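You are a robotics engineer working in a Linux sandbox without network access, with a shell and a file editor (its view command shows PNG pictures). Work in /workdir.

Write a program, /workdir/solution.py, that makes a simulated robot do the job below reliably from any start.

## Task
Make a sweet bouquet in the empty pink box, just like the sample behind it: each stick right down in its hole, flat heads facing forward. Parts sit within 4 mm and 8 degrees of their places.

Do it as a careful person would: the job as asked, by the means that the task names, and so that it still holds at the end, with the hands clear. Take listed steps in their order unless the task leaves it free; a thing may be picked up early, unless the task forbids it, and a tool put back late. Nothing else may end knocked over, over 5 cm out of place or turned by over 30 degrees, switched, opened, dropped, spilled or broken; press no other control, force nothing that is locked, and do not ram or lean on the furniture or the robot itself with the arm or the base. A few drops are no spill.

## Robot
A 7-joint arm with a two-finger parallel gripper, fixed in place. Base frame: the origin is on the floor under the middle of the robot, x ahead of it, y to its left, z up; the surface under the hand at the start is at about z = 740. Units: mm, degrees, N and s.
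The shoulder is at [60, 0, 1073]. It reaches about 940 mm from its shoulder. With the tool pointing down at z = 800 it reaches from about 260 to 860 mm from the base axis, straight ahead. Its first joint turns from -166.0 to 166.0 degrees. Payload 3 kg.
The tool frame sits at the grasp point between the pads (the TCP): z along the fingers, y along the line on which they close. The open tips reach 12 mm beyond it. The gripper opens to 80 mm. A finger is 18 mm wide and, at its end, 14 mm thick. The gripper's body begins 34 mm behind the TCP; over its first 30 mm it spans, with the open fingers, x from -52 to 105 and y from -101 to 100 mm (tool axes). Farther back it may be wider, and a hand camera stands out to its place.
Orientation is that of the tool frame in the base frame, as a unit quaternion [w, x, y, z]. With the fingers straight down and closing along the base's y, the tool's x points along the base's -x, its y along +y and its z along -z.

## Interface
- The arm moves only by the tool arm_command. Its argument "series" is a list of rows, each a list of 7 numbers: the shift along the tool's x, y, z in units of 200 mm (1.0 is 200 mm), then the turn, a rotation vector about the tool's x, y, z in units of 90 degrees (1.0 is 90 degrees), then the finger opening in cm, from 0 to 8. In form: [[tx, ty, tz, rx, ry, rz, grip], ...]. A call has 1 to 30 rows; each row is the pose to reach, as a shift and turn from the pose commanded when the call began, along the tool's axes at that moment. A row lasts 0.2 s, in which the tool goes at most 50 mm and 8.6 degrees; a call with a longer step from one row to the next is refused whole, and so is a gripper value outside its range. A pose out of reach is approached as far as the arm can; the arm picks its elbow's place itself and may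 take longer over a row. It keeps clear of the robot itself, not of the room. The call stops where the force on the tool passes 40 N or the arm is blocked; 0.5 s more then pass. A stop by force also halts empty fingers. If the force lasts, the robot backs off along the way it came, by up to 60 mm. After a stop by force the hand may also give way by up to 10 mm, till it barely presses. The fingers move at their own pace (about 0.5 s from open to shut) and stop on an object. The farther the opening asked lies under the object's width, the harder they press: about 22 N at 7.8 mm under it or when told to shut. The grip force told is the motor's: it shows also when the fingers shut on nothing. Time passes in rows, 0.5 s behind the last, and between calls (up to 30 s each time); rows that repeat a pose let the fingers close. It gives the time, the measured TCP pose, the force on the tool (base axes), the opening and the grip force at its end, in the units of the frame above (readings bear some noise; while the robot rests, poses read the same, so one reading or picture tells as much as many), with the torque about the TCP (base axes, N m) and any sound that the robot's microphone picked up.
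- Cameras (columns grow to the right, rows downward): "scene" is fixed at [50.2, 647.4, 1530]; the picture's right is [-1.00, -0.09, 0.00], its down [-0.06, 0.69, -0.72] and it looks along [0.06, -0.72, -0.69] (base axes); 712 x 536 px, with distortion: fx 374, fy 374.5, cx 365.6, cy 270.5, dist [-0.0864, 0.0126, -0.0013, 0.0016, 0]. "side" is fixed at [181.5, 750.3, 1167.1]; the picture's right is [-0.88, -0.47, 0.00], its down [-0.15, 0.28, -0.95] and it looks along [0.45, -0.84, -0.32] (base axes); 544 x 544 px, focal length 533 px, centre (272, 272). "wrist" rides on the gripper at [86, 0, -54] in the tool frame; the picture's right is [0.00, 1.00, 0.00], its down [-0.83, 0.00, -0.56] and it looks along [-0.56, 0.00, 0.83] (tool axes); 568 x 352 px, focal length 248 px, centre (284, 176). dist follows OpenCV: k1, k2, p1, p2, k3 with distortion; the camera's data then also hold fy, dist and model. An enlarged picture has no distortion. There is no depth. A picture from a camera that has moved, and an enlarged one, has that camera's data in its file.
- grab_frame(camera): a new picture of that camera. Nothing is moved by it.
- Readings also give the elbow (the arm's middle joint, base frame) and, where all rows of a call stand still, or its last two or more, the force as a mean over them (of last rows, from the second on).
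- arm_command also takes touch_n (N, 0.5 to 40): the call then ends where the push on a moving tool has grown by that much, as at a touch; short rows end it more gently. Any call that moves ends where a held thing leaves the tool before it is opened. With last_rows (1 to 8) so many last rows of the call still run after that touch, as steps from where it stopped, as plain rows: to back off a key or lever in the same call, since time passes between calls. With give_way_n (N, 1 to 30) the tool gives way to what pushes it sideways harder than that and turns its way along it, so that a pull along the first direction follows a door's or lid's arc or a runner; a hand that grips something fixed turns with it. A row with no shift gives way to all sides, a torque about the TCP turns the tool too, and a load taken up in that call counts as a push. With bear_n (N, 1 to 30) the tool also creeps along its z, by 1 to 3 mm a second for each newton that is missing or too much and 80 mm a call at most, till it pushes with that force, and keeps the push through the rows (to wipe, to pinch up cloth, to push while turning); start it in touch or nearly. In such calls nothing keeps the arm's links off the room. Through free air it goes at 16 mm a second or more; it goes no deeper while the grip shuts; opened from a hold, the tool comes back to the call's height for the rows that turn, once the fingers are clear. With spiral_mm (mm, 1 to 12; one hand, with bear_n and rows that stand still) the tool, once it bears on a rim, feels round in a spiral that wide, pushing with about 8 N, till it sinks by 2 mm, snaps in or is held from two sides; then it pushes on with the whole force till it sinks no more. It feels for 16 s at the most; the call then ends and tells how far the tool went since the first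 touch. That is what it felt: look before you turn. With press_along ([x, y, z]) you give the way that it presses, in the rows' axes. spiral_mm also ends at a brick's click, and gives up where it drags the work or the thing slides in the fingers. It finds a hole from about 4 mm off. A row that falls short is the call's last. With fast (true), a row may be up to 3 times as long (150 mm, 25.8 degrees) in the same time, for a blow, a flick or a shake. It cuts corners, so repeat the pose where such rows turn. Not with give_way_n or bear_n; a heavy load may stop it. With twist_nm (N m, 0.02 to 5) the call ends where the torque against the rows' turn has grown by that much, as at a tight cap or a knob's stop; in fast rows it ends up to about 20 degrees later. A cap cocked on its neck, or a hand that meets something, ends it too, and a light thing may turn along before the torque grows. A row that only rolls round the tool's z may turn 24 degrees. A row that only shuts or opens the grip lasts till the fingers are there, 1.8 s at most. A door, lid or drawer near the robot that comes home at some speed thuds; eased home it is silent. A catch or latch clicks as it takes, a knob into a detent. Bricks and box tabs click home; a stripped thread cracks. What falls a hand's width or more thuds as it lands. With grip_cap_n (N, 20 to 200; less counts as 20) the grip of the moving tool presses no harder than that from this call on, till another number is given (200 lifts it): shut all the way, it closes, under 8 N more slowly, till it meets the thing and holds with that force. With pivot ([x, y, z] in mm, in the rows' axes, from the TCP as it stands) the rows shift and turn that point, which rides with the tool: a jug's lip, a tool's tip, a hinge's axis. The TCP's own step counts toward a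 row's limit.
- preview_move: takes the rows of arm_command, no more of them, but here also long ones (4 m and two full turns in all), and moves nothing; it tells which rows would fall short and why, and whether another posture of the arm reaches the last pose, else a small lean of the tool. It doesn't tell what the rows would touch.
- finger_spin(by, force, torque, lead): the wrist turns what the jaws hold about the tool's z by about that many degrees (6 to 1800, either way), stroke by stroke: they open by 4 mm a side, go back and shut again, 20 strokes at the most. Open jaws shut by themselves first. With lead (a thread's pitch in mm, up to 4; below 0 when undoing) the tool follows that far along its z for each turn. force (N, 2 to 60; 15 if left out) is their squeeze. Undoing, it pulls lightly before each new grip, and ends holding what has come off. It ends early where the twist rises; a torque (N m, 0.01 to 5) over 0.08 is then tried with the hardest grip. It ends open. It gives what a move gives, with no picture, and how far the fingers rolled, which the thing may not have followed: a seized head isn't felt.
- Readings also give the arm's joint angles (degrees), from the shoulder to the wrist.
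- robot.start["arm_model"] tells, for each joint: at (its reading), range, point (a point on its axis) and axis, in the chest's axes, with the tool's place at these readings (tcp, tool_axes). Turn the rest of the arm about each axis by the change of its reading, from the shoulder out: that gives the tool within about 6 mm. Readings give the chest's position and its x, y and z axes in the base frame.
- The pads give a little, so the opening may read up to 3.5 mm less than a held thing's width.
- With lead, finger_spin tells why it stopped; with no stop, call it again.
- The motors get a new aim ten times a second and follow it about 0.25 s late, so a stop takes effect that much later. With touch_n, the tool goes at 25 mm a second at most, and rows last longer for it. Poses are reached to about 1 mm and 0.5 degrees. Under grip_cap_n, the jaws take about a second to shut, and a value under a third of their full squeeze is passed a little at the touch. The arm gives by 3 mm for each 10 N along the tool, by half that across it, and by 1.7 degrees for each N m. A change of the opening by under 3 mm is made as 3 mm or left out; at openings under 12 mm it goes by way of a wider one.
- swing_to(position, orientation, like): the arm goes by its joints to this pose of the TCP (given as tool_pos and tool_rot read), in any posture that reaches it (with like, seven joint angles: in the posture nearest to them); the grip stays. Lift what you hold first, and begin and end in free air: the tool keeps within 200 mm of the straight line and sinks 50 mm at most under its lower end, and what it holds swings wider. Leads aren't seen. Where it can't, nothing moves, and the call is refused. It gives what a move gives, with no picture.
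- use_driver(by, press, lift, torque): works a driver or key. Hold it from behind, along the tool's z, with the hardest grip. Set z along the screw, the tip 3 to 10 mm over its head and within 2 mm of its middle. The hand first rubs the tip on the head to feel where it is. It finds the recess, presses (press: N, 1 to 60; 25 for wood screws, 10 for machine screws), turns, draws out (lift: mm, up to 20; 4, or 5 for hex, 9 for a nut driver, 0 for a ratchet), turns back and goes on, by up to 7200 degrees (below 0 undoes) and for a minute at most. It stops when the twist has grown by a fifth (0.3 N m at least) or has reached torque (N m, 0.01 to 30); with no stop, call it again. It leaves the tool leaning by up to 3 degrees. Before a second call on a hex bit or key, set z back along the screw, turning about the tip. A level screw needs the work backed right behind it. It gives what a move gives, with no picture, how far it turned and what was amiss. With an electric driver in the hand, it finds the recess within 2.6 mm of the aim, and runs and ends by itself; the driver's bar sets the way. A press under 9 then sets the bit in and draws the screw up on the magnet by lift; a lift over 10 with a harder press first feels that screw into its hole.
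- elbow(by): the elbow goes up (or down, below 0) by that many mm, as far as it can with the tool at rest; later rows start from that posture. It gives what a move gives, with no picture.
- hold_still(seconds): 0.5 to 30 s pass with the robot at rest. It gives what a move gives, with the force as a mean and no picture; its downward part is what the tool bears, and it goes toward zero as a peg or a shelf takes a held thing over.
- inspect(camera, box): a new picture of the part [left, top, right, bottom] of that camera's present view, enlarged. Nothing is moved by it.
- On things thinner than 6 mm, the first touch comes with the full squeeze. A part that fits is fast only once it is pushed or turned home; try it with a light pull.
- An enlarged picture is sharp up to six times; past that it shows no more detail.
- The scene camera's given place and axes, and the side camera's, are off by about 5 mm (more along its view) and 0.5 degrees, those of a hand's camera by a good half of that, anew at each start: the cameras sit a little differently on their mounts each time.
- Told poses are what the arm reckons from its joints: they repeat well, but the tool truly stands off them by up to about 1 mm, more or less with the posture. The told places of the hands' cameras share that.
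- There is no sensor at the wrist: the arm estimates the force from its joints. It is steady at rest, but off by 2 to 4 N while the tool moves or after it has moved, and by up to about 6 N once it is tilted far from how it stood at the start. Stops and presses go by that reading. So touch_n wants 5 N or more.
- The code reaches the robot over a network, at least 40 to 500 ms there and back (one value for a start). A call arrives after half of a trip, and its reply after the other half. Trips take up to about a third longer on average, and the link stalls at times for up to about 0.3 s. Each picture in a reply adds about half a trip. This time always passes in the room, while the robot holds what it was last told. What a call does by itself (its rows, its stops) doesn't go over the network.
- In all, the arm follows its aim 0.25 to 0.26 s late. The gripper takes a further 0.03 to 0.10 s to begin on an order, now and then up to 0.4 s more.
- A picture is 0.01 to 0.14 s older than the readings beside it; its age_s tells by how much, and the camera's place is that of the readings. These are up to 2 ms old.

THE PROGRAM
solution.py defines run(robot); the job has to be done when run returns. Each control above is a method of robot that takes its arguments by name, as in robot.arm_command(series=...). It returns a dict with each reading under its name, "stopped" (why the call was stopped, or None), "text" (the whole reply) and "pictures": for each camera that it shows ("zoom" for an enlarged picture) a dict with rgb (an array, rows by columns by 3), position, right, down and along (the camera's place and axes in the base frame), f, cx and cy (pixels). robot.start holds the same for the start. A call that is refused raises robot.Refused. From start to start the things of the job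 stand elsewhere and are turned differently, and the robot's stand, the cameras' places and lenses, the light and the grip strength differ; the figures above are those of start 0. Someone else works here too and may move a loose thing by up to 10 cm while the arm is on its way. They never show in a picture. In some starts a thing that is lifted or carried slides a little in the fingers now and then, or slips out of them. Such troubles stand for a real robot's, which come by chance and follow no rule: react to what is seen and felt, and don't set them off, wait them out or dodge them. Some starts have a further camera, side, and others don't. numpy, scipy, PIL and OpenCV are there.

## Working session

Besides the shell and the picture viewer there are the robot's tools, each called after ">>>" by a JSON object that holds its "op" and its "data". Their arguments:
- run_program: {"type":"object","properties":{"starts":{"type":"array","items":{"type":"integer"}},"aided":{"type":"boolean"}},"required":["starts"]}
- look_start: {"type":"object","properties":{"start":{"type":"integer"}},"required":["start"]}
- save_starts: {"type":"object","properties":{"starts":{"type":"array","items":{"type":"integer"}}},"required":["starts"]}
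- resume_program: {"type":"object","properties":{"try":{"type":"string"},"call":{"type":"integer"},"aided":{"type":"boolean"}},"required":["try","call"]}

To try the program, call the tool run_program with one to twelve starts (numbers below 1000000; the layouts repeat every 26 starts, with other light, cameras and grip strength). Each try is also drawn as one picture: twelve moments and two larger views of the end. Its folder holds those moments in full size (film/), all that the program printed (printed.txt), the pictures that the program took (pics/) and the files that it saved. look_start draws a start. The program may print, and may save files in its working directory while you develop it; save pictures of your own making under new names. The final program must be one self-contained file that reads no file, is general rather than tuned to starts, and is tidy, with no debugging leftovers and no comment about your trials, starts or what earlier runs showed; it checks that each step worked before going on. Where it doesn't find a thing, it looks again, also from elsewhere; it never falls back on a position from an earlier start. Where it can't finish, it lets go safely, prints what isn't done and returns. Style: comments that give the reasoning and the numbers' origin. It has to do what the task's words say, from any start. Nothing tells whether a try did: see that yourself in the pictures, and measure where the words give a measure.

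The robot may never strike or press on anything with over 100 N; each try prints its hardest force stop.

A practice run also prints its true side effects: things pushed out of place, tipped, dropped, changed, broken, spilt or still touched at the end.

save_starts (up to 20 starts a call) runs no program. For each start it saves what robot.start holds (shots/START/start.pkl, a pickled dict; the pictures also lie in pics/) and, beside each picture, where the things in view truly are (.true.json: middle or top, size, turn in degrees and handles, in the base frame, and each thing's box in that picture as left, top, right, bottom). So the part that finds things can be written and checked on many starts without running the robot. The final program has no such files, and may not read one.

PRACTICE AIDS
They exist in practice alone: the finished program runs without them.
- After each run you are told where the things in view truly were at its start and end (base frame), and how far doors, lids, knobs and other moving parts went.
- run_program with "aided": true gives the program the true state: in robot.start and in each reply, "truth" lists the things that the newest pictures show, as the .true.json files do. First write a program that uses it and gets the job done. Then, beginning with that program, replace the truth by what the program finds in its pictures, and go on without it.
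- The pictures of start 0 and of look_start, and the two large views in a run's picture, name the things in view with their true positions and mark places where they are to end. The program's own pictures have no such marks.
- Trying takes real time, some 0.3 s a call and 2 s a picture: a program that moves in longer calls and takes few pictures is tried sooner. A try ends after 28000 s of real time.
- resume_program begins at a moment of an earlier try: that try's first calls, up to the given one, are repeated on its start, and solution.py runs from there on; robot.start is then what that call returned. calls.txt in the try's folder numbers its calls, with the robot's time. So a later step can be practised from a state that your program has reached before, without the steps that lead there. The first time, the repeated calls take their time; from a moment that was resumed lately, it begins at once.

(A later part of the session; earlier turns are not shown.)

```bash
cd /workdir && cat src/f_sweets.py src/g_room.py
```

```text
# ---------------------------------------------------------------- finding the sweets

def blind_spots(view, sweet, others, holders):
    """Where a view tells nothing of a sweet: what lies before it, and what looks like it."""
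    blind = view.hidden.copy()
    middle = sweet.pose[:3, 3]
    for other in others:
        nearer = np.linalg.norm(other.pose[:3, 3] - view.eye) < np.linalg.norm(middle - view.eye)
        if other is not sweet and (nearer or alike(other.colour, sweet.colour)):
            fill_hull(blind, view.project(carry(other.pose, other.kind.head)))
    for holder in holders:
        if holder.may_hide(middle, view.eye):
            fill_hull(blind, view.project(holder.corners()))
        elif sweet.colour == "pink":
            blind |= stripes(view, holder)
        if sweet.shade() == "ribbon" and holder.shade == "dark":
            block = np.zeros_like(blind)
            fill_hull(block, view.project(holder.corners()))
            blind |= block > widened(view.mask("pink"), 3 * view.scale(middle))
    return cv2.dilate(blind, disc(2))


def stripes(view, holder):
    """The pink sides of a bouquet box in a view."""
    block, top = np.zeros((2,) + view.hidden.shape, np.uint8)
    if holder.shade == "white":
        fill_hull(block, view.project(holder.corners()))
        fill_hull(top, view.project(holder.corners()[4:]))
    return np.uint8(block > top)


def colour_share(sweet, views, blinds=None):
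    """The share of the head that shows its colour, and how many views' worth of it is seen."""
    points = carry(sweet.pose, 0.75 * sweet.kind.head)
    hits = seen = 0
    for view, blind in zip(views, blinds or [view.hidden for view in views]):
        if view.frames(sweet.pose[:3, 3], 20):
            pixels = view.project(points)
            clear = view.sample(blind, pixels, outside=1) < 0.5
            seen += clear.mean()
            hits += (clear * view.sample(view.patch(sweet.shade(), view.scale(sweet.pose[:3, 3])), pixels)).mean()
    return hits / max(seen, 0.01), seen


def colour_around(sweet, views, blinds):
    """The share of a head's surroundings that has its colour too, as on a cloth."""
    hits = seen = 0
    for view, blind in zip(views, blinds):
        inner, outer = blind.copy(), np.zeros_like(blind)
        fill_hull(inner, view.project(carry(sweet.pose, 1.3 * sweet.kind.head)))
        fill_hull(outer, view.project(carry(sweet.pose, 2 * sweet.kind.head)))
        hits, seen = hits + view.mask(sweet.colour)[outer > inner].sum(), seen + (outer > inner).sum()
    return hits / max(seen, 1)


def head_outline(view, sweet):
    """Points of the head that make its outline in a view, and the outward normals there."""
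    hulls = []
    for part in sweet.kind.parts:
        pixels = view.project(carry(sweet.pose, part))
        order = cv2.convexHull(pixels.astype(np.float32), returnPoints=False)[:, 0]
        order = np.append(order, order[0])
        sides = np.diff(pixels[order], axis=0)
        hulls.append((part[order], pixels[order[1:]], unit(sides[:, ::-1] * [1, -1]), sides))
    found = []
    for points, _, normals, sides in hulls:
        lengths = np.r_[0, np.cumsum(np.linalg.norm(sides, axis=1))]
        along = np.linspace(0, lengths[-1], 80 // (len(hulls) + 1), endpoint=False)
        points = np.stack([np.interp(along, lengths, column) for column in points.T], 1)
        normals = normals[np.clip(np.searchsorted(lengths, along, "right") - 1, 0, len(normals) - 1)]
        beyond = view.project(carry(sweet.pose, points)) + 2 * normals
        outer = np.all([((beyond[:, None] - ends) * out).sum(-1).max(1) > 0 for _, ends, out, _ in hulls], 0)
        found.append((points[outer], normals[outer]))
    return [np.vstack(column) for column in zip(*found)]


def last_of(profiles, offsets):
    """Where profiles best fit a step from one down to nothing, and whether they do."""
    sums = np.cumsum(profiles - 0.5, axis=1)
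    last = sums.argmax(1)
    return offsets[last] + (offsets[1] - offsets[0]) / 2, (sums.max(1) > 0.4) & (sums.max(1) > sums[:, -1] + 0.4)


def head_edges(view, sweet, blind, reach):
    """The sharpest steps of colour near the head's outline that have none of its colour just
    beyond them. The colour itself may end up to 3 mm sooner, where the rim is glossy."""
    points, normals = head_outline(view, sweet)
    pixels = view.project(carry(sweet.pose, points))
    scale = view.scale(sweet.pose[:3, 3])
    band = int(2 * max(3 * scale, 2))
    own, offsets = view.across(view.patch(sweet.shade(), scale), pixels, normals, reach * scale + 1 + band / 2)
    steps = np.linalg.norm(slope(view.across(view.log, pixels, normals, offsets[-1])[0]), axis=-1)
    sums = np.cumsum(own, axis=1) / band
    within, beyond = sums[:, band:-band] - sums[:, :-2 * band], sums[:, 2 * band:] - sums[:, band:-band]
    scores = np.sqrt(steps[:, band:-band]) * (0.3 + np.minimum(within, 0.4)) * np.minimum(1.2 - beyond, 1)
    shift, strength = peaks(scores, offsets[band:-band])
    found = pixels + shift[:, None] * normals
    clear = view.sample(blind, pixels, outside=1) < 0.5
    good = clear & (strength > 0.07) & (view.sample(blind, found, outside=1) < 0.5)
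    return points[good], found[good], normals[good], clear.sum()


def stick_edges(view, sweet, blind, reach):
    """Points on the stick's middle line: between two edges that face each other at the
    stick's width. The last is the tip, with its normal along the stick, if that is seen."""
    kind = sweet.kind
    end = kind.reach - (HOLE_DEPTH + 4 if sweet.holder else -reach - 5)
    heights = -np.arange(kind.neck + 3, max(end, kind.neck + 4), 1.0)
    places = carry(sweet.pose, heights[:, None] * EZ)
    pixels, scale = view.project(places), view.scale(places)
    along = view.project(places - sweet.pose[:3, 2]) - pixels
    normals = unit(along[:, ::-1] * [1, -1])
    blue, offsets = view.across(view.log[..., 2], pixels, normals, (reach + 4) * scale.max())
    rise = slope(ndimage.uniform_filter1d(blue, 3, axis=0))
    rows, columns = np.indices(rise.shape)
    half = 2 * np.maximum(0.9 * STICK_RADIUS * scale, 1.3)[:, None]
    left, right = (ndimage.map_coordinates(rise, [rows, columns + side * half], order=1) for side in (-1, 1))
    paired = (np.abs(left - right) - np.abs(left + right)) * (np.abs(offsets) < reach * scale[:, None] + 1)
    shift, strength = peaks(ndimage.uniform_filter1d(paired, 5, axis=0), offsets)
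    cover = blind.copy()
    fill_hull(cover, view.project(carry(sweet.pose, 1.1 * kind.head)))
    clear = (view.sample(cover, pixels, outside=1) < 0.5) & (np.linalg.norm(along, axis=1) > 0.3 * scale)
    body = clear & (heights > 3 - kind.reach) & (rows[:, 0] % 3 == 0)
    good = body & (strength > 0.02)
    found = [heights[good, None] * EZ, (pixels + shift[:, None] * normals)[good], normals[good]]
    near = heights < reach + 8 - kind.reach
    if not sweet.holder and good.sum() >= 3 and clear[near].all():
        line = paired[near][:, np.abs(offsets - np.median(shift[good][-6:])) < 1.1].max(1)
        (height,), (sure,) = last_of(np.clip(line / np.median(strength[good][-6:]), 0, 1)[None], heights[near])
        if sure:
            tip = kind.tip, view.project(carry(sweet.pose, height * EZ)), unit(along[-1])
            found = [np.vstack([column] + 4 * [row]) for column, row in zip(found, tip)]
    return (*found, body.sum())


def fit_sweet(sweet, views, blinds, anchor, leeway, reaches=(6, 4, 2.5, 2)):
    """Fits a sweet to its outlines. It is expected within `leeway` (three in mm, three in
    degrees) of its present pose, along and about the axes of the frame `anchor`. Gives the
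    shares of the head's outline and of the stick that are found where they should be."""
    start, x = inverse(anchor) @ sweet.pose, np.zeros(7)
    leeway = np.r_[leeway, 0.5]         # the last: by how many pixels a colour may spread
    near = list(zip(views, blinds))

    def placed(x):
        return anchor @ pose(turn(x[3:6]), x[:3]) @ start

    def misses(x, found, spread):
        place = placed(x)
        return np.concatenate([[]] + [
            (((view.project(carry(place, points)) - pixels) * normals).sum(1) + spread) / view.scale(place[:3, 3])
            for (view, _), (points, pixels, normals, _) in zip(near, found)])

    for reach in reaches:
        heads = [head_edges(view, sweet, blind, reach) for view, blind in near]
        sticks = [stick_edges(view, sweet, blind, reach) for view, blind in near]

        def cost(x):
            """Outlines share their faults, so each point counts as if it were good to 2 mm."""
            off = np.r_[misses(x, heads, x[6]), misses(x, sticks, 0)] / (reach / 4)
            return np.r_[np.sign(off) * np.sqrt(np.log1p(off ** 2)) * reach / 8, x / leeway]

        x = least_squares(cost, x, max_nfev=15).x
        sweet.pose = placed(x)
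    return [(np.abs(misses(x, found, spread)) < 1.3).sum() / max(sum(edges[3] for edges in found), 1)
            for found, spread in ((heads, x[6]), (sticks, 0))]


def stick_in_hand(view, load):
    """The grip that lays a held stick on the grey line that a view shows against wood;
    None if there is no such line. A sweet turns in the pads by some 6
    degrees about their line of closing, and by 2 otherwise."""
    kind, across = load.sweet.kind, load.taken[:3, :2]
    units = lattice(span(-3, 3, 0.06), span(-3, 3, 0.06))
    spread = np.linalg.cholesky(across.T @ np.diag([2, 6, 2]) ** 2 @ across)
    grips = pose(turn(units @ spread.T @ across.T)) @ load.taken
    prior = view.tool @ load.taken
    ray = unit(carry(prior, kind.tip) - view.eye) @ prior[:3, :3]
    line = -span(kind.neck + 4, kind.reach, 2)[:, None] * EZ
    # seen aslant, a stick ends in the rim of its chamfered tip
    places = carry(view.tool @ grips, np.r_[line, line[-1:] + TIP_RADIUS * ray[2] * unit(ray * (1, 1, 0))])
    pixels = view.project(places)
    steps, pixels, scale = np.diff(pixels, axis=1), (pixels[:, 1:] + pixels[:, :-1]) / 2, view.scale(places[:, 1:])
    aside = unit(steps.sum(1, keepdims=True))[..., ::-1] * (1, -1) * (STICK_RADIUS * scale)[..., None]
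    grey = -view.tone[..., 0] - view.tone[..., 1]       # 0.5 on a stick, 0.15 at most on wood
    sides = [view.sample(grey, pixels + 0.5 * side * aside) - view.sample(grey, pixels + 1.8 * side * aside) for side in (-1, 1)]
    blind = widened(view.fingers, 4)
    fill_hull(blind, view.project(carry(prior, 1.15 * kind.head)))
    lengths = np.linalg.norm(steps, axis=-1) / scale * (1 - view.sample(blind, pixels, outside=1))
    evidence = ((np.clip(np.minimum(*sides) / 0.3, 0, 1) - 0.35) * lengths).sum(1)
    best = np.argmax(evidence - (units ** 2).sum(1) / 8)
    if evidence[best] < 5:
        return None
    last = np.flatnonzero(lengths[best] > 0)[-1]
    end, way = pixels[best, last], unit(steps[best].sum(0))
    beyond = end + np.outer(span(2, 5, 1), way) * scale[best, last]
    ends = (not view.sample(blind, beyond, outside=1).any()
            and view.sample(grey, beyond).mean() < 0.8 * np.median(view.sample(grey, pixels[best, -8:])))
    # The line is known to 0.6 mm and its end, if that is seen, to 1.5 mm. Where this says
    # little of the turn, the odds decide: most sweets stay as they were taken.
    off = (pixels[:, last] - end) @ np.array([ends * way / 1.5, way[::-1] * (1, -1) / 0.6]).T / scale[best, last]
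    return grips[np.argmin((off ** 2).sum(1) + 2 * np.log1p(9 * (units ** 2).sum(1)))]


def search_sample(sample, views, top, box):
    """The sample's sweets hide its top, so it is found by them: as the pose near the box
    that has the most heads over its holes, at the height of whichever kind. A head is a
    patch of its own size; a larger patch of that colour counts for nothing."""
    step, half, border = 5.0, 700.0, 28
    maps = []
    for kind in KINDS:
        cells = level_grid(box.pose[:3, 3], half, step, top + kind.reach - HOLE_DEPTH)
        shares = [hits / (seen + 1) for hits, seen in (plan_view(views, [colour], cells) for colour in kind.colours)]
        maps.append(np.max([ndimage.gaussian_filter(share, 1.2) - ndimage.gaussian_filter(share, 7)
                            for share in shares], 0).astype(np.float32))
    inner, best = len(cells) - 2 * border, (0, None)
    for yaw in range(0, 360, 4):
        sample.pose, score = pose(turn(yaw * EZ)), 0
        for hole in range(len(sample.holes)):
            index = [border + np.rint(sample.seat(hole, kind)[:2, 3] / step).astype(int) for kind in KINDS]
            score = score + np.max([image[y:y + inner, x:x + inner] for image, (x, y) in zip(maps, index)], 0)
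        if score.max() > best[0]:
            row, column = np.unravel_index(score.argmax(), score.shape)
            best = (score.max(), shifted(sample.pose, (*cells[border + row, border + column, :2], top)))
    sample.pose = best[1] if best[0] > 3 else None      # a clear head counts about 0.5


def stray_heads(views, known, holders, table):
    """Places where several views agree on a patch of colour that no known thing explains.
    Gives colours and places, the surest first."""
    found = []
    for colour in COLOURS:
        patches = []
        for view in views:
            explained = view.hidden.copy()
            for sweet in known:
                if alike(sweet.colour, colour):
                    fill_hull(explained, view.project(carry(sweet.pose, 1.25 * sweet.kind.head)))
            for holder in holders * (colour == "pink"):
                explained |= cv2.dilate(stripes(view, holder), disc(2))
            scale = view.f / (view.eye[2] - table.z)
            patch = np.uint8(view.patch(colour, scale) > explained)
            patches.append(cv2.morphologyEx(patch, cv2.MORPH_OPEN, disc(3 * scale)))
        cores = [cv2.GaussianBlur(patch.astype(np.float32), (0, 0), 7 * view.f / (view.eye[2] - table.z))
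                 for patch, view in zip(patches, views)]
        for patch, view in zip(patches, views):
            rays = view.rays(cv2.connectedComponentsWithStats(patch)[3][1:])
            for ray in rays[rays[:, 2] < -0.4]:
                places = view.eye + ((table.z + np.arange(4, 190, 2) - view.eye[2]) / ray[2])[:, None] * ray
                votes, seen = np.sum([(other.sample(core, other.project(places)), other.shows(other.project(places)))
                                      for other, core in zip(views, cores)], 0)
                room = np.min([table.inside(places), table.pillar_distance(places) + 10,
                               REACH - np.linalg.norm(places[:, :2], axis=1)]
                              + [holder.distance(places) - 2 for holder in holders], 0)
                score = (votes - 0.2 * seen) * (room > 0)
                if score.max() > 0.7:       # two clear views give about 1.2
                    found.append((score.max(), colour, places[score.argmax()]))
    return [entry[1:] for entry in sorted(found, key=lambda entry: -entry[0])]


def stick_directions(kind, middle, views, holders, table):
    """The ways from a head's middle along which the views show a thin white line, and which
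    do not lead through the table or a block's side: the best three, 10 degrees apart or more."""
    azimuth, slant = np.radians(lattice(np.arange(0, 360, 3), np.arange(-84, 45, 4))).T
    ways = np.c_[np.cos(slant) * np.cos(azimuth), np.cos(slant) * np.sin(azimuth), np.sin(slant)]
    points = middle + ways[:, None] * np.linspace(kind.neck + 6, kind.reach - 3, 12)[:, None]
    possible = points[:, -1, 2] > table.z - 5
    for holder in holders:
        possible &= (holder.distance(points).min(1) > -4) | (ways[:, 2] < -0.7)
    ways, points, hits, seen = ways[possible], points[possible], 0, 0
    for view in views:
        if view.frames(middle, 30):
            scale = view.scale(middle)
            lines = cv2.morphologyEx(view.log[..., 2], cv2.MORPH_TOPHAT, disc(4 * scale + 1))     # woods are dark in blue
            lines = cv2.GaussianBlur(np.clip(lines * 2.5, 0, 1) * (1 - view.any_of(COLOURS)), (0, 0), 1.5 * scale)
            blind = view.hidden.copy()
            for holder in holders:
                if holder.may_hide(middle, view.eye):
                    fill_hull(blind, view.project(holder.corners()))
            pixels = view.project(points)
            shown = view.sample(widened(blind, 2 * scale), pixels, outside=1) < 0.5
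            hits, seen = hits + shown * view.sample(lines, pixels), seen + shown
    score, found = np.sqrt(hits / (seen + 0.5) + np.zeros(points.shape[:2])).sum(1), []
    while len(found) < 3 and score.max(initial=0) > 0:
        found.append(ways[score.argmax()])
        score[angle_between(ways, found[-1]) < 10] = 0
    return found


# ---------------------------------------------------------------- keeping clear

FAR = 25.0          # more room than this counts for nothing
NEED = 2.0          # room at the work: about 1 mm each for the arm and for what it has seen
FINGER_POINTS, PALM_POINTS = box_points(FINGER, 99), box_points(PALM, 45)
LINK_RADII = np.repeat([56, 80], [4, 6])


def link_balls(model, q):
    """The middles of the balls that stand for the last link, the wrist and the forearm."""
    tools, points, axes = model.forward(q)
    elbow, wrist = points[:, 3], points[:, 5]
    return np.stack([backed(tools, by)[:, :3, 3] for by in (140, 175, 210, 245)]
                    + [wrist + side * 45 * axes[:, 5] for side in (-1, 1)]
                    + [wrist + share * (elbow - wrist) for share in (0.25, 0.5, 0.75, 1)], 1)


class Obstacles:
    """What the arm has to keep clear of. Rooms are in mm, for stacks of poses. Fingertips
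    may come 2 mm nearer to a level top than to anything else, since its height is known
    best; the rest of the hand stays 3 mm farther off, the arm's links by their thickness."""

    def __init__(self, model, table, holders, sweets):
        self.model, self.table, self.holders = model, table, holders
        rims = [carry(holder.pose, holder.outline(4)[0]) for holder in holders]
        self.balls = np.vstack([[0, 0, 0, 0]] + [sweet.body() for sweet in sweets]
                               + [np.c_[rim, np.zeros(len(rim))] for rim in rims])
        self.tree = cKDTree(self.balls[:, :3])

    def to_solids(self, points):
        """Distance from the table, the walls, the pillars and the blocks."""
        room = np.minimum(points[..., 2] - self.table.z, self.table.distance(points))
        for holder in self.holders:
            near = np.abs(points - holder.pose[:3, 3]).max(-1) < 240
            near &= points[..., 2] < holder.pose[2, 3] + 4 * FAR
            room[near] = np.minimum(room[near], holder.distance(points[near]))
        return room

    def to_balls(self, points, limit=FAR):
        distance, index = self.tree.query(points, distance_upper_bound=limit + STICK_RADIUS)
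        return np.minimum(distance - self.balls[index % len(self.balls), 3], limit)

    def to_all(self, points, limit=FAR):
        return np.minimum(self.to_solids(points), self.to_balls(points, limit))

    def hand_room(self, tools, openings):
        openings = np.broadcast_to(openings, len(tools))
        finger = FINGER_POINTS + openings[:, None, None] / 2 * EY
        fingers = carry(tools, np.concatenate([finger, finger * (1, -1, 1)], 1))
        room = np.minimum(self.to_solids(fingers).min(1) + 2, self.to_solids(carry(tools, PALM_POINTS)).min(1) - 3)
        return np.minimum(room, hand_to_balls(tools, openings, self.balls))

    def links_room(self, q):
        return (self.to_all(link_balls(self.model, q), LINK_RADII.max() + FAR) - LINK_RADII).min(1)

    def arm_room(self, tools):
        """The room with the elbow up, and those postures; -1 within 2 degrees of a joint's limit."""
        q, slack = self.model.posture(tools)
        return np.where(slack > 2, self.links_room(q), -1), q

    def sweet_room(self, kind, places):
        return (self.to_all(carry(places, kind.body[:, :3])) - kind.body[:, 3]).min(1)

    def brink(self, tools):
        """By how much a held sweet is too near the table's edge: if it slips out, it may bounce
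        and roll about as far as it falls."""
        return np.maximum(tools[..., 2, 3] - self.table.z - self.table.inside(tools[..., :3, 3]), 0)

    def in_the_open(self, points):
        """Whether nothing stands higher than a lying sweet within 120 mm of these points."""
        around = lattice(span(-120, 120, 30), span(-120, 120, 30), [self.table.z + 50])
        return self.to_all((points * (1, 1, 0))[..., None, :] + around, 40).min(-1) > 25

    def in_sight(self, target, eyes):
        """Whether the lines from a target to the eyes are free, but for the first 35 mm."""
        lines = target + unit(eyes - target)[:, None] * np.arange(35, 260, 8)[:, None]
        return self.to_all(lines).min(1) > 6


def hand_to_balls(tools, openings, balls):
    """The room between the hand and small balls. All its boxes lie within x = 27 +- 79, y = +-105 and z = -145 to 12."""
    if len(tools) > 64:         # in small batches, which take little memory and few of the balls
        return np.concatenate([hand_to_balls(tools[i:i + 64], openings[i:i + 64], balls) for i in range(0, len(tools), 64)])
    room = np.full(len(tools), FAR)
    low, high = tools[:, :3, 3].min(0) - 200, tools[:, :3, 3].max(0) + 200
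    balls = balls[((balls[:, :3] > low) & (balls[:, :3] < high)).all(1)]
    local = carry(inverse(tools), balls[:, :3])
    x, y, z = np.moveaxis(local, -1, 0)
    which, ball = np.nonzero((np.abs(x - 27) < 79 + FAR) & (np.abs(y) < 105 + FAR) & (z > -145 - FAR) & (z < 12 + FAR))
    local = local[which, ball]
    from_pad = np.c_[local[:, 0], np.abs(local[:, 1]) - openings[which] / 2, local[:, 2]]
    distances = [box_distance(np.abs(points - box.mean(0)) - (box[1] - box[0]) / 2) - margin
                 for points, boxes, margin in ((from_pad, FINGER, 0), (local, PALM, 3)) for box in boxes]
    np.minimum.at(room, which, functools.reduce(np.minimum, distances) - balls[ball, 3])
    return room


class Load:
    """A sweet in the hand: its pose in the tool frame, now and as it was taken."""

    def __init__(self, sweet, grip, width):
        self.sweet, self.grip, self.taken, self.width = sweet, grip, grip, width
        self.unsure = False     # it has not gone into a hole, so it may not lie as it seems to


def stations_above(tool, load=None):
    """A pose and poses higher up, also nearer to the base and more upright, as reach and
    walls may ask for. A leaning stick may have to go along its own line, past its neighbours."""
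    inward = -unit(tool[:3, 3] * (1, 1, 0))
    lean, _ = lean_and_yaw(tool[:3, :3])
    found = [tool]
    for height, (way, share) in itertools.product((930, 1000, 1080, 1150), ((0, 0), (70, 0.3), (180, 0.7))):
        if height > tool[2, 3] - way / 3:
            place = (*(tool[:3, 3] + way * inward)[:2], max(height, tool[2, 3]))
            found.append(pose(turn(-share * lean) @ tool[:3, :3], place))
    line = (tool @ load.grip)[:3, 2] if load else -tool[:3, 2]
    if 4 < angle_between(line, EZ) < 50:
        found += [shifted(tool, by * line) for by in (90, 140)]
    return np.array(found)


def find_way(arm, obstacles, start, goal, opening, load=None, wary=True):
    """The shortest clear way from pose to pose, over a station above each end. Gives the
    poses to go to, one after the other, or None. A wary way is for a slow arm: it may stay
    narrow for as long as the hand does not turn."""
    def rooms(tools):
        room = np.minimum(obstacles.arm_room(tools)[0], obstacles.hand_room(tools, opening))
        return np.minimum(room, obstacles.sweet_room(load.sweet.kind, tools @ load.grip)) if load else room

    ends = np.array([start, goal])
    first, last = arm.model.posture(ends)[0]
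    first = arm.joints() if np.array_equal(start, arm.aim) else first
    at_ends = np.minimum(rooms(ends) - 1, NEED)

    def asked(tools):
        """The room asked for grows to 12 mm away from the ends, where the arm goes faster."""
        moved = np.linalg.norm(carry(tools, 100 * np.eye(3))[:, None] - carry(ends, 100 * np.eye(3)), axis=-1).max(-1)
        unturned = np.abs(tools[:, None, :3, :3] - ends[:, :3, :3]).max((2, 3)) < 0.01
        return np.minimum((at_ends + np.where(unturned & wary, 0.015, 0.12) * moved).min(1), 12)

    checked = {}

    def leg_clear(a, b):
        key = a.tobytes() + b.tobytes()
        if key not in checked:
            tools = arm.path(a, b, step=10, degrees=3.5)
            checked[key] = (rooms(tools) >= asked(tools)).all()
        return checked[key]

    def arm_follows(legs):
        """With the elbow as it will wander. Up to 70 degrees of that can be taken back."""
        tools = np.concatenate([arm.path(a, b, step=20, degrees=6) for a, b in legs])
        q = arm.model.track(first, tools)
        return (q is not None and np.abs(q[-1] - last).max() < max(70, np.abs(q[0] - arm.model.posture(tools[:1])[0]).max())
                and (obstacles.links_room(q) >= np.minimum(asked(tools), obstacles.links_room(q[:1])) - 10).all())

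    def length(legs):
        return sum(np.linalg.norm((b - a)[:3, 3]) + 30 + 3 * obstacles.brink(b) * bool(load) for a, b in legs)

    outs, ins = ([tools[0], *tools[1:][(rooms(tools) >= asked(tools))[1:]]]
                 for tools in (stations_above(end, load) for end in ends))
    ways = sorted(([(a, b) for a, b in ((start, out), (out, into), (into, goal)) if np.any(a != b)]
                   for out in outs for into in ins), key=length)
    free = (legs for legs in ways if all(leg_clear(*leg) for leg in legs[:1] + legs[:0:-1]))
    return next(([b for _, b in legs] for legs in itertools.islice(free, 12) if not legs or arm_follows(legs)), None)


def backdrops(obstacles, tool, load):
    """Poses near the given one and turned like it, from which the camera sees the held stick
    against bare wood; the nearest first."""
    table, kind = obstacles.table, load.sweet.kind
    shifts = lattice(span(-200, 200, 40), span(-200, 200, 40), (0, 60, 120))
    shifts = shifts[obstacles.brink(shifted(tool, shifts)) < obstacles.brink(tool) + 20]
    shifts = shifts[np.argsort(np.linalg.norm(shifts, axis=1))]
    points = carry(tool @ load.grip, np.outer((0.6, 0.8, 1, 1.15), kind.tip))
    lines = points + span(0, 600, 10)[:, None, None] * unit(points - (tool @ MOUNT)[:3, 3]) + shifts[:, None, None]
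    room = np.min([obstacles.to_balls(lines) - 8, table.distance(lines), table.inside(lines)]
                  + [holder.distance(lines) - 8 for holder in obstacles.holders if holder.shade == "white"], 0)
    ended = lines[..., 2] < table.z
    tools = shifted(tool, shifts[((room > 0) | ended).all((1, 2)) & ended[:, -1].all(1)])
    if not len(tools):
        return tools
    room = np.min([obstacles.hand_room(tools, load.width), obstacles.arm_room(tools)[0],
                   obstacles.sweet_room(kind, tools @ load.grip)], 0)
    return tools[room > 12]


def view_poses(arm, obstacles, target, distance, wanted):
    """Tool poses from which the camera looks at a target, as nearly as can be from the
    wanted direction; the best first. The target lies 6 degrees off the picture's middle,
    away from the fingers."""
    aside = unit(np.cross(wanted, (0.3, 0.9, 0.1)))
    offs = [(0, 0)] + list(itertools.product((14, 28, 42), range(0, 360, 45)))
    ways = np.array([turn(about * wanted) @ turn(off * aside) @ wanted for off, about in offs])
    ways = ways[ways[:, 2] > 0.55]
    rolls = pose(turn(np.arange(0, 360, 20)[:, None] * EZ) @ turn(-6 * EX))
    tools = (frame_of(-ways, (0.3, 0.9, 0), target + distance * ways)[:, None] @ rolls @ inverse(MOUNT)).reshape(-1, 4, 4)
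    cost = np.repeat(angle_between(ways, wanted) + 25 * ~obstacles.in_sight(target, target + distance * ways), len(rolls))
    lean = angle_between(tools[:, :3, 2], -EZ)
    room, q = obstacles.arm_room(tools)
    cost += 0.5 * np.maximum(lean - 30, 0) + 0.06 * np.abs(q - arm.joints()).max(1)
    if arm.load:
        room = np.minimum(room, obstacles.sweet_room(arm.load.sweet.kind, tools @ arm.load.grip))
        cost += obstacles.brink(tools) / 5
    good = (lean < 55) & (np.minimum(room, obstacles.hand_room(tools, arm.span())) > 15)
    return tools[good][np.argsort(cost[good])]
```

```bash
cd /workdir && cat src/h_scene.py src/k_run.py
```

```text
# ---------------------------------------------------------------- what is known of the scene

class Scene:
    """The table and the things on it, as the pictures have shown them so far."""

    def __init__(self, model):
        self.model, self.table = model, None
        # A stick left quite upright may fall into its hole's corner, 4.5 mm off at a tall
        # one's middle. Leaned a little, it rests against a side, as those in the fan do.
        self.box, self.sample, self.stands = bouquet_box("box", 0.7 * PLAY), bouquet_box("sample"), []
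        self.sweets = []        # those of the kit, wherever they are
        self.pattern = []       # those of the sample

    def holders(self):
        found = [holder for holder in (self.box, *self.stands, self.sample) if holder.pose is not None]
        return found + [plinth(self.sample)] if self.sample.pose is not None else found

    def obstacles(self, without=(), also=()):
        sweets = [sweet for sweet in (*self.sweets, *self.pattern, *also) if sweet not in without]
        return Obstacles(self.model, self.table, self.holders(), sweets)

    def free_holes(self, holder):
        taken = {sweet.hole for sweet in self.sweets + self.pattern if sweet.holder is holder}
        return [hole for hole in range(len(holder.holes)) if hole not in taken]

    def wanted(self, hole):
        """The sample's sweet in a hole."""
        return next((sweet for sweet in self.pattern if sweet.hole == hole), None)

    def placed(self, sweet):
        return sweet.holder is self.box and str(sweet) == str(self.wanted(sweet.hole))

    def unfilled(self):
        filled = {sweet.hole for sweet in self.sweets if self.placed(sweet)}
        return sorted(sweet.hole for sweet in self.pattern if sweet.hole not in filled)

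    def kit(self):
        """The sweets that may be moved: those of the sample's sorts that are not in place yet."""
        sorts = {str(self.wanted(hole)) for hole in self.unfilled()}
        return [sweet for sweet in self.sweets if str(sweet) in sorts and not self.placed(sweet)]

    def refit_holder(self, holder, views, reaches=(4, 2, 1.5), known=False, calibrate=False):
        """Fits a block anew, with the sweets in it. It is left as it was if it does not fit
        (False) or is not in view (None). A known block that has stayed scores over 0.5."""
        before = holder.pose
        share = fit_holder(holder, views, reaches, self.free_holes(holder), known=known, calibrate=calibrate)
        if share is None or share < (0.4 if known else 0.15):
            holder.pose = before
            return None if share is None else False
        for sweet in self.sweets:
            if sweet.holder is holder:
                sweet.pose = holder.pose @ inverse(before) @ sweet.pose
        return True

    def find_box(self, views):
        """Other white patches (the card, the sample) show no holes: the box's are 0.2 to 0.5
        darker. When it is sought anew, most of them may be filled, but the sample is known."""
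        places = [snap_to_holes(self.box, place, views) for place in search_holder(self.box, views, self.table.z + self.box.size[2])
                  if not self.pattern or self.sample.distance(place[:3, 3]) > 30]
        contrasts = [np.percentile(hole_contrast(self.box, place, views), 95 if self.pattern else 70) for place in places]
        self.box.pose = places[int(np.argmax(contrasts))] if max(contrasts, default=0) > 0.1 else None
        if self.box.pose is not None and not self.refit_holder(self.box, views, (8, 4, 2)):
            self.box.pose = None

    def find_stands(self, views):
        """A stand is nearly square, so only the fit of its rims tells which way it lies."""
        for place in search_holder(stand(), views, self.table.z + stand().size[2]):
            if self.table.inside(place[:3, 3]) > 50 and all(other.distance(place[:3, 3]) > 50 for other in self.holders()):
                blocks = stand(), stand()
                for block, yaw in zip(blocks, (0, 90)):
                    block.pose = snap_to_holes(block, place @ pose(turn(yaw * EZ)), views)
                shares = [fit_holder(block, views, (4, 2, 1.5)) or 0 for block in blocks]
                if max(shares) > 0.25:
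                    self.stands.append(blocks[int(np.argmax(shares))])

    def blind(self, view, sweet):
        return blind_spots(view, sweet, self.sweets + self.pattern, self.holders())

    def clear_views(self, sweet, views):
        """The views that show the most of a sweet, eight at the most, and their blind spots."""
        rated = []
        for view in views:
            if view.frames(sweet.pose[:3, 3], 10):
                blind = self.blind(view, sweet)
                rated.append((colour_share(sweet, [view], [blind])[1] * view.scale(sweet.pose[:3, 3]), view, blind))
        rated = sorted(rated, key=lambda entry: -entry[0])[:8]
        return [entry[1] for entry in rated], [entry[2] for entry in rated]

    def lying_flat(self, sweet):
        """The pose near a sweet's in which it lies flat on the table or a block, if there is one."""
        middle, up = sweet.pose[:3, 3], sweet.pose[:3, 2]
        levels = [self.table.z] + [holder.pose[2, 3] for holder in self.holders()]
        gaps = np.array(levels) + sweet.kind.half[1] - middle[2]
        gap = gaps[np.abs(gaps).argmin()]
        if abs(gap) < 3 and sweet.kind is BALL:
            return shifted(sweet.pose, gap * EZ)
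        if abs(gap) < 3 and abs(up[2]) < 0.04 and abs(sweet.pose[2, 1]) > 0.96:
            return frame_of(up * (1, 1, 0), sweet.pose[2, 1] * EZ, middle + gap * EZ)
        return None

    def sunk(self, sweet):
        """How deep a sweet's stick would lie in the table or in a block, apart from its holes."""
        stick = carry(sweet.pose, np.outer(span(0.3, 1, 0.05), sweet.kind.tip))
        depths = [self.table.z - stick[:, 2]]
        for holder in (holder for holder in self.holders() if len(holder.holes)):
            from_holes = np.linalg.norm(carry(inverse(holder.pose @ holder.holes), stick)[..., :2], axis=-1).min(0)
            depths.append(-holder.distance(stick) * (from_holes > MOUTH_RADIUS))
        return np.max(depths)

    def refit(self, sweet, views, blinds, loosely=False):
        """Fits a sweet within what its support leaves free. Gives how well it fits, from 0
        to 1 (true ones score over 0.3), or None if too little of it is in view. For a sweet
        that is known, a third of its colour will do, as glare may take the rest."""
        def coloured():
            return min(1, colour_share(sweet, views, blinds)[0] * (1 if loosely else 3))

        if colour_share(sweet, views, blinds)[1] < 0.4:
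            return None
        if sweet.holder:        # a stick is loose in its hole by 2 degrees, about the hole's middle
            anchor = sweet.holder.pose @ sweet.holder.holes[sweet.hole] @ pose(pos=-HOLE_DEPTH / 2 * EZ)
            spin = 20 if len(views) > 1 else 3      # one view hardly shows how a face is turned
            return fit_sweet(sweet, views, blinds, anchor, (0.7, 0.7, 1, 1.5, 1.5, spin))[0] * coloured()
        leeway = (10, 10, 10, 15, 15, 15) if loosely else (4, 4, 1, 1.5, 1.5, 5)
        outline, stick = fit_sweet(sweet, views, blinds, pose(pos=sweet.pose[:3, 3]), leeway)
        flat = self.lying_flat(sweet)
        if flat is not None:
            sweet.pose, tilt = flat, 2 if sweet.kind is BALL else 0.2
            fit_sweet(sweet, views, blinds, pose(pos=flat[:3, 3]), (4, 4, 0.1, tilt, tilt, 5), (2.5, 2))
        return outline * coloured() * min(1, 0.3 + stick) * np.clip(1 - self.sunk(sweet) / 15, 0.2, 1)

    def rate(self, sweet, views):
        """Fits a sweet that is only supposed so far, from other beginnings too if need be."""
        views, blinds = self.clear_views(sweet, views)
        slides = [] if sweet.holder else [pose(pos=side * sweet.kind.half[2] / 2 * EZ) for side in (-1, 1)]
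        spins = [] if sweet.kind is BALL else [pose(turn(angle * EZ)) for angle in (-50, 50, 90)]
        best = (0, sweet.pose)
        for place in sweet.pose @ np.array([np.eye(4), *slides, *spins]):
            sweet.pose = place
            if best[0] < 0.45 and colour_share(sweet, views, blinds)[0] > 0.3:
                quality = self.refit(sweet, views, blinds, loosely=True) or 0
                best = max(best, (quality, sweet.pose), key=lambda entry: entry[0])
        sweet.pose = best[1]
        return best[0] and best[0] * (1 - colour_around(sweet, views, blinds)) ** 2

    def admit(self, supposed, views, into, least=0.25):
        """Takes up the supposed sweets that fit and have their place to themselves, best
        first; a stick in a hole is likelier than a loose one."""
        def crowded(sweet):
            return any(np.linalg.norm((sweet.pose - other.pose)[:3, 3]) < (22 if alike(sweet.colour, other.colour) else 10)
                       or sweet.holder and (sweet.holder, sweet.hole) == (other.holder, other.hole)
                       for other in self.sweets + self.pattern)

        supposed = [sweet for sweet in supposed if not crowded(sweet)]
        for sweet in supposed:
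            sweet.quality = self.rate(sweet, views)
        for sweet in sorted(supposed, key=lambda sweet: -sweet.quality - 0.15 * bool(sweet.holder)):
            if sweet.quality > least and not crowded(sweet):
                into.append(sweet)

    def read_holes(self, holder, views, into):
        """Supposes each sort in each free hole. Sweets that are known hide others, so it
        is done till nothing more turns up."""
        count = -1
        while count < len(into):
            count = len(into)
            supposed = [Sweet(kind, colour, holder.seat(hole, kind), holder, hole)
                        for hole in self.free_holes(holder) for kind, colour in SORTS]
            self.admit([sweet for sweet in supposed if colour_share(sweet, views)[0] > 0.2], views, into)

    def bearers(self, colour, middle, views):
        """The sweets that a head of this colour at this place may belong to. A stick hardly
        shows against the white box, so there it is supposed all round."""
        on_box = self.box.distance(middle) < 20 and middle[2] > self.box.pose[2, 3]
        supposed, level = [], [turn(about * EZ) @ EX for about in range(0, 360, 15) if on_box]
        for kind in [kind for kind in KINDS if colour in kind.colours]:
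            supposed += [Sweet(kind, colour, frame_of(-way, EZ, middle))
                         for way in stick_directions(kind, middle, views, self.holders(), self.table) + level]
            supposed += [Sweet(kind, colour, holder.seat(hole, kind), holder, hole)
                         for holder in (self.box, *self.stands) for hole in self.free_holes(holder)
                         if np.linalg.norm(holder.seat(hole, kind)[:3, 3] - middle) < 10]
        return supposed

    def find_strays(self, views):
        heads = []
        for colour, middle in stray_heads(views, self.sweets + self.pattern, self.holders(), self.table):
            if all(other != colour or np.linalg.norm(middle - place) > 15 for other, place in heads):
                heads.append((colour, middle))
        self.admit([sweet for head in heads for sweet in self.bearers(*head, views)], views, self.sweets)

    def review(self, sweet, views):
        """Decides anew, with close views, what a loose head belongs to, if to a sweet at all."""
        self.sweets.remove(sweet)
        count = len(self.sweets)
        self.admit([sweet] + self.bearers(sweet.colour, sweet.pose[:3, 3], views), views, self.sweets,
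                   0.25 if sweet.kind is BOW else 0.35)
        del self.sweets[count + 1:]
        for found in self.sweets[count:]:
            found.seen_close = True

    def find_sweets(self, views):
        """Keeps the known sweets that are still in their places and looks for the others."""
        for sweet in list(self.sweets):
            quality = self.refit(sweet, *self.clear_views(sweet, views))
            if quality is not None and quality < 0.2:
                self.sweets.remove(sweet)
        for _ in range(2):
            for holder in (self.box, *self.stands):
                self.read_holes(holder, views, self.sweets)
            self.find_strays(views)

    def lacking(self, load=None):
        """The sorts of the sample of which the kit has shown too few."""
        held = [load.sweet] if load else []
        wanted, found = (Counter(map(str, sweets)) for sweets in (self.pattern, self.sweets + held))
        return list(wanted - found)


class Unfinished(Exception):
    """The job cannot be carried on."""


class Surprise(Exception):
    """Something is not as the scene has it, near a place or else at the work in hand."""

    def __init__(self, message, place=None):
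        super().__init__(message)
        self.place = place


class Surveyor:
    """Takes the camera about and keeps the scene up to date."""

    def __init__(self, robot):
        self.robot, self.arm, self.camera = robot, Arm(robot), Camera(robot.start["pictures"]["wrist"])
        self.scene, self.surveyed = Scene(self.arm.model), False

    def picture(self, target=None, width=None):
        """The wrist camera's whole view, or so many mm of it round a target."""
        camera, arm = self.camera, self.arm
        if width is None:
            picture = self.robot.grab_frame(camera="wrist")["pictures"]["wrist"]
        else:
            local = carry(inverse(arm.measured() @ MOUNT), target)
            half = camera.size / 2 * np.clip(width * camera.f / local[2] / camera.size[0], 1 / 6, 1)
            middle = np.clip(camera.centre + camera.f * local[:2] / local[2], half, camera.size - half)
            box = np.rint(np.r_[middle - half, middle + half]).astype(int).tolist()
            picture = self.robot.inspect(camera="wrist", box=box)["pictures"]["zoom"]
        return View(picture, camera, arm.width(), arm.load)

    def travel(self, goal, obstacles):
        """Goes to a pose by a clear way; False if there is none."""
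        for wary, step in ((False, 40), (True, 15)):
            way = find_way(self.arm, obstacles, self.arm.aim, goal, self.arm.span(), self.arm.load, wary)
            if way is not None:
                break
        for station in way or []:
            if not self.arm.move(station, step):
                if self.arm.reading["stopped"]:
                    raise Surprise(f"the arm was stopped on its way ({self.arm.reading['stopped']})", self.arm.aim[:3, 3])
                return False
        if way:
            self.arm.settle()
        return way is not None

    def look(self, target, distance, direction=EZ, width=None):
        """A list with one view of the target, or with none if the camera cannot get there."""
        obstacles = self.scene.obstacles()
        for tool in view_poses(self.arm, obstacles, target, distance, unit(direction))[:12:3]:
            if self.travel(tool, obstacles):
                return [self.picture(target, width)]
        return []

    def look_round(self, target, distance, width, count, first=0, slant=30):
        """Views of a target from evenly spread sides."""
        bearings = heading(-target) + first + (np.arange(count) - (count - 1) / 2) * 360 / max(count, 3)
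        return [view for bearing in bearings
                for view in self.look(target, distance, turn(bearing * EZ) @ turn(slant * EY) @ EZ, width)]

    def close_views(self, sweet, first=0):
        return self.look_round(carry(sweet.pose, sweet.kind.tip / 3), 250, 300, 2, first, 25)

    def first_look(self):
        """Nothing is known of the room yet but that the way back toward the base is free. From
        there, three views of 98 degrees each, 50 apart, show the table and its walls."""
        views = [View(self.robot.start["pictures"]["wrist"], self.camera, self.arm.width())]
        outward = self.arm.aim[:3, 3] * (1, 1, 0)
        place = 330 * unit(outward) + (TABLE_Z + 380) * EZ
        self.arm.move(pose(self.arm.aim[:3, :3], place))
        for aside in (-50, 0, 50):
            self.arm.move(pose(turn((heading(outward) + aside) * EZ) @ DOWN, place))
            views.append(self.picture())
        self.scene.table = Table(views, TABLE_Z)
        if not self.scene.table.found:
            raise Unfinished("the table was not found")
        return views

    def tour(self, attempt):
        """Views from above of the table round the box, every 190 mm; each attempt has its
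        own places and goes farther. From 430 mm the hand passes over all that is not yet known."""
        table, box = self.scene.table, self.scene.box
        middle = 650 * unit(self.arm.aim[:3, 3] * (1, 1, 0)) if box.pose is None else box.pose[:3, 3] * (1, 1, 0)
        steps = 190 * (np.arange(-4, 5) + 0.5 * (attempt % 2))
        around = lattice(steps + 63 * (attempt // 2), steps, [0]) @ table.axes.T
        targets = middle + around[np.linalg.norm(around, axis=1) < 450 + 100 * attempt] + table.z * EZ
        radius = np.linalg.norm(targets[:, :2], axis=1)
        wanted = (radius > 420) & (radius < 950) & (table.inside(targets) > 60) & (table.pillar_distance(targets) > -80)
        targets, views = list(targets[wanted]), []
        while targets:
            target = targets.pop(int(np.argmin(np.linalg.norm(targets - self.arm.aim[:3, 3], axis=1))))
            views += self.look(target, 430)
        return views

    def calibrate(self, views):
        """The box's holes, seen from all sides, tell how the camera really sits. Gives all the
        views so far; but if the box has been moved meanwhile, those are void and it begins anew."""
        scene, box, camera = self.scene, self.scene.box, self.camera
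        close = self.look_round(box.pose[:3, 3], 290, 340, 4)
        scene.refit_holder(box, views + close, (8, 4, 4, 2, 1.5, 1.5), calibrate=True)
        camera.calibrated = True
        if not close or not scene.refit_holder(box, close, known=True):
            camera.calibrated, camera.error, box.pose = False, np.eye(4), None
            return self.first_look()
        scene.table = Table(views + close, box.pose[2, 3] - box.size[2])
        return views + close

    def read_sample(self, views):
        scene, sample = self.scene, self.scene.sample
        search_sample(sample, views, scene.table.z + PLINTH_HEIGHT + sample.size[2], scene.box)
        if sample.pose is None:
            return []
        middle, close = carry(sample.pose, 50 * EZ), []
        for aside in (-25, 25):
            close += self.look(middle, 330, sample.pose[:3, :3] @ turn(aside * EY) @ (0, -0.6, 1), 420)
        scene.pattern.clear()
        scene.refit_holder(sample, views + close, (8, 4, 2))
        scene.read_holes(sample, views + close, scene.pattern)
        return close

    def survey(self, near=None):
        """Finds all that the job needs, looking again from elsewhere for what is lacking.
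        Where a place is given, it looks there first."""
        scene, first = self.scene, not self.surveyed
        views = self.first_look() if first else []
        for attempt in range(0 if first or near is None else -1, 4):
            if first and scene.box.pose is None:
                scene.find_box(views)
            views += self.tour(attempt) if attempt >= 0 else self.look_round(near * (1, 1, 0) + scene.table.z * EZ, 430, None, 3, slant=18)
            if not views:
                continue
            if first:
                scene.table = Table(views, scene.table.z)
            for holder in (scene.box, *scene.stands):
                if holder.pose is not None and scene.refit_holder(holder, views, (6, 3, 1.5), known=not first) is False:
                    holder.pose = None
            scene.stands = [block for block in scene.stands if block.pose is not None]
            scene.sweets = [sweet for sweet in scene.sweets if not sweet.holder or sweet.holder.pose is not None]
            if scene.box.pose is None:
                scene.find_box(views)
            if scene.box.pose is not None and not self.camera.calibrated:
                views = self.calibrate(views)
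            if scene.box.pose is None:
                continue
            scene.find_stands(views)
            if first and (attempt or scene.free_holes(scene.sample)):
                views += self.read_sample(views)
            if first:
                scene.table.set_pillars(scene.holders(), scene.sweets)
            scene.find_sweets(views)
            for sweet in [sweet for sweet in scene.sweets if not sweet.holder and not sweet.seen_close]:
                views += self.close_views(sweet, 90 * attempt)
                scene.review(sweet, views)
            if scene.lacking(self.arm.load):
                scene.find_sweets(views)
            if first:
                scene.table.set_pillars(scene.holders(), scene.sweets)
            if not scene.lacking(self.arm.load) and not (first and scene.free_holes(scene.sample)):
                break
        if scene.box.pose is None or not scene.pattern:
            raise Unfinished("the empty box or the sample was not found")
        self.surveyed = True


def run(robot):
    worker = Worker(robot)
    try:
        worker.work()
    except (Unfinished, Surprise, robot.Refused) as reason:
        print(f"Stopped: {reason}.")
    scene = worker.scene
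    for _ in range(3 if scene.table and scene.table.found else 0):
        try:
            worker.leave()
            break
        except (Surprise, robot.Refused) as reason:
            print(f"While leaving: {reason}.")
    for hole in scene.free_holes(scene.sample):
        print(f"Not done: the sample's hole {hole} could not be read.")
    for hole in scene.unfilled():
        print(f"Not done: the {scene.wanted(hole)} for hole {hole} is not in its place.")
    amiss = [sweet for sweet in scene.sweets if sweet.fault > 1.25 and scene.placed(sweet)]
    for sweet in amiss:
        print(f"Not sure: the {sweet} in hole {sweet.hole} may stand too high or turned.")
    if scene.pattern and not scene.unfilled() and not amiss:
        print(f"The bouquet is made: {len(scene.pattern)} sweets stand as in the sample.")
```

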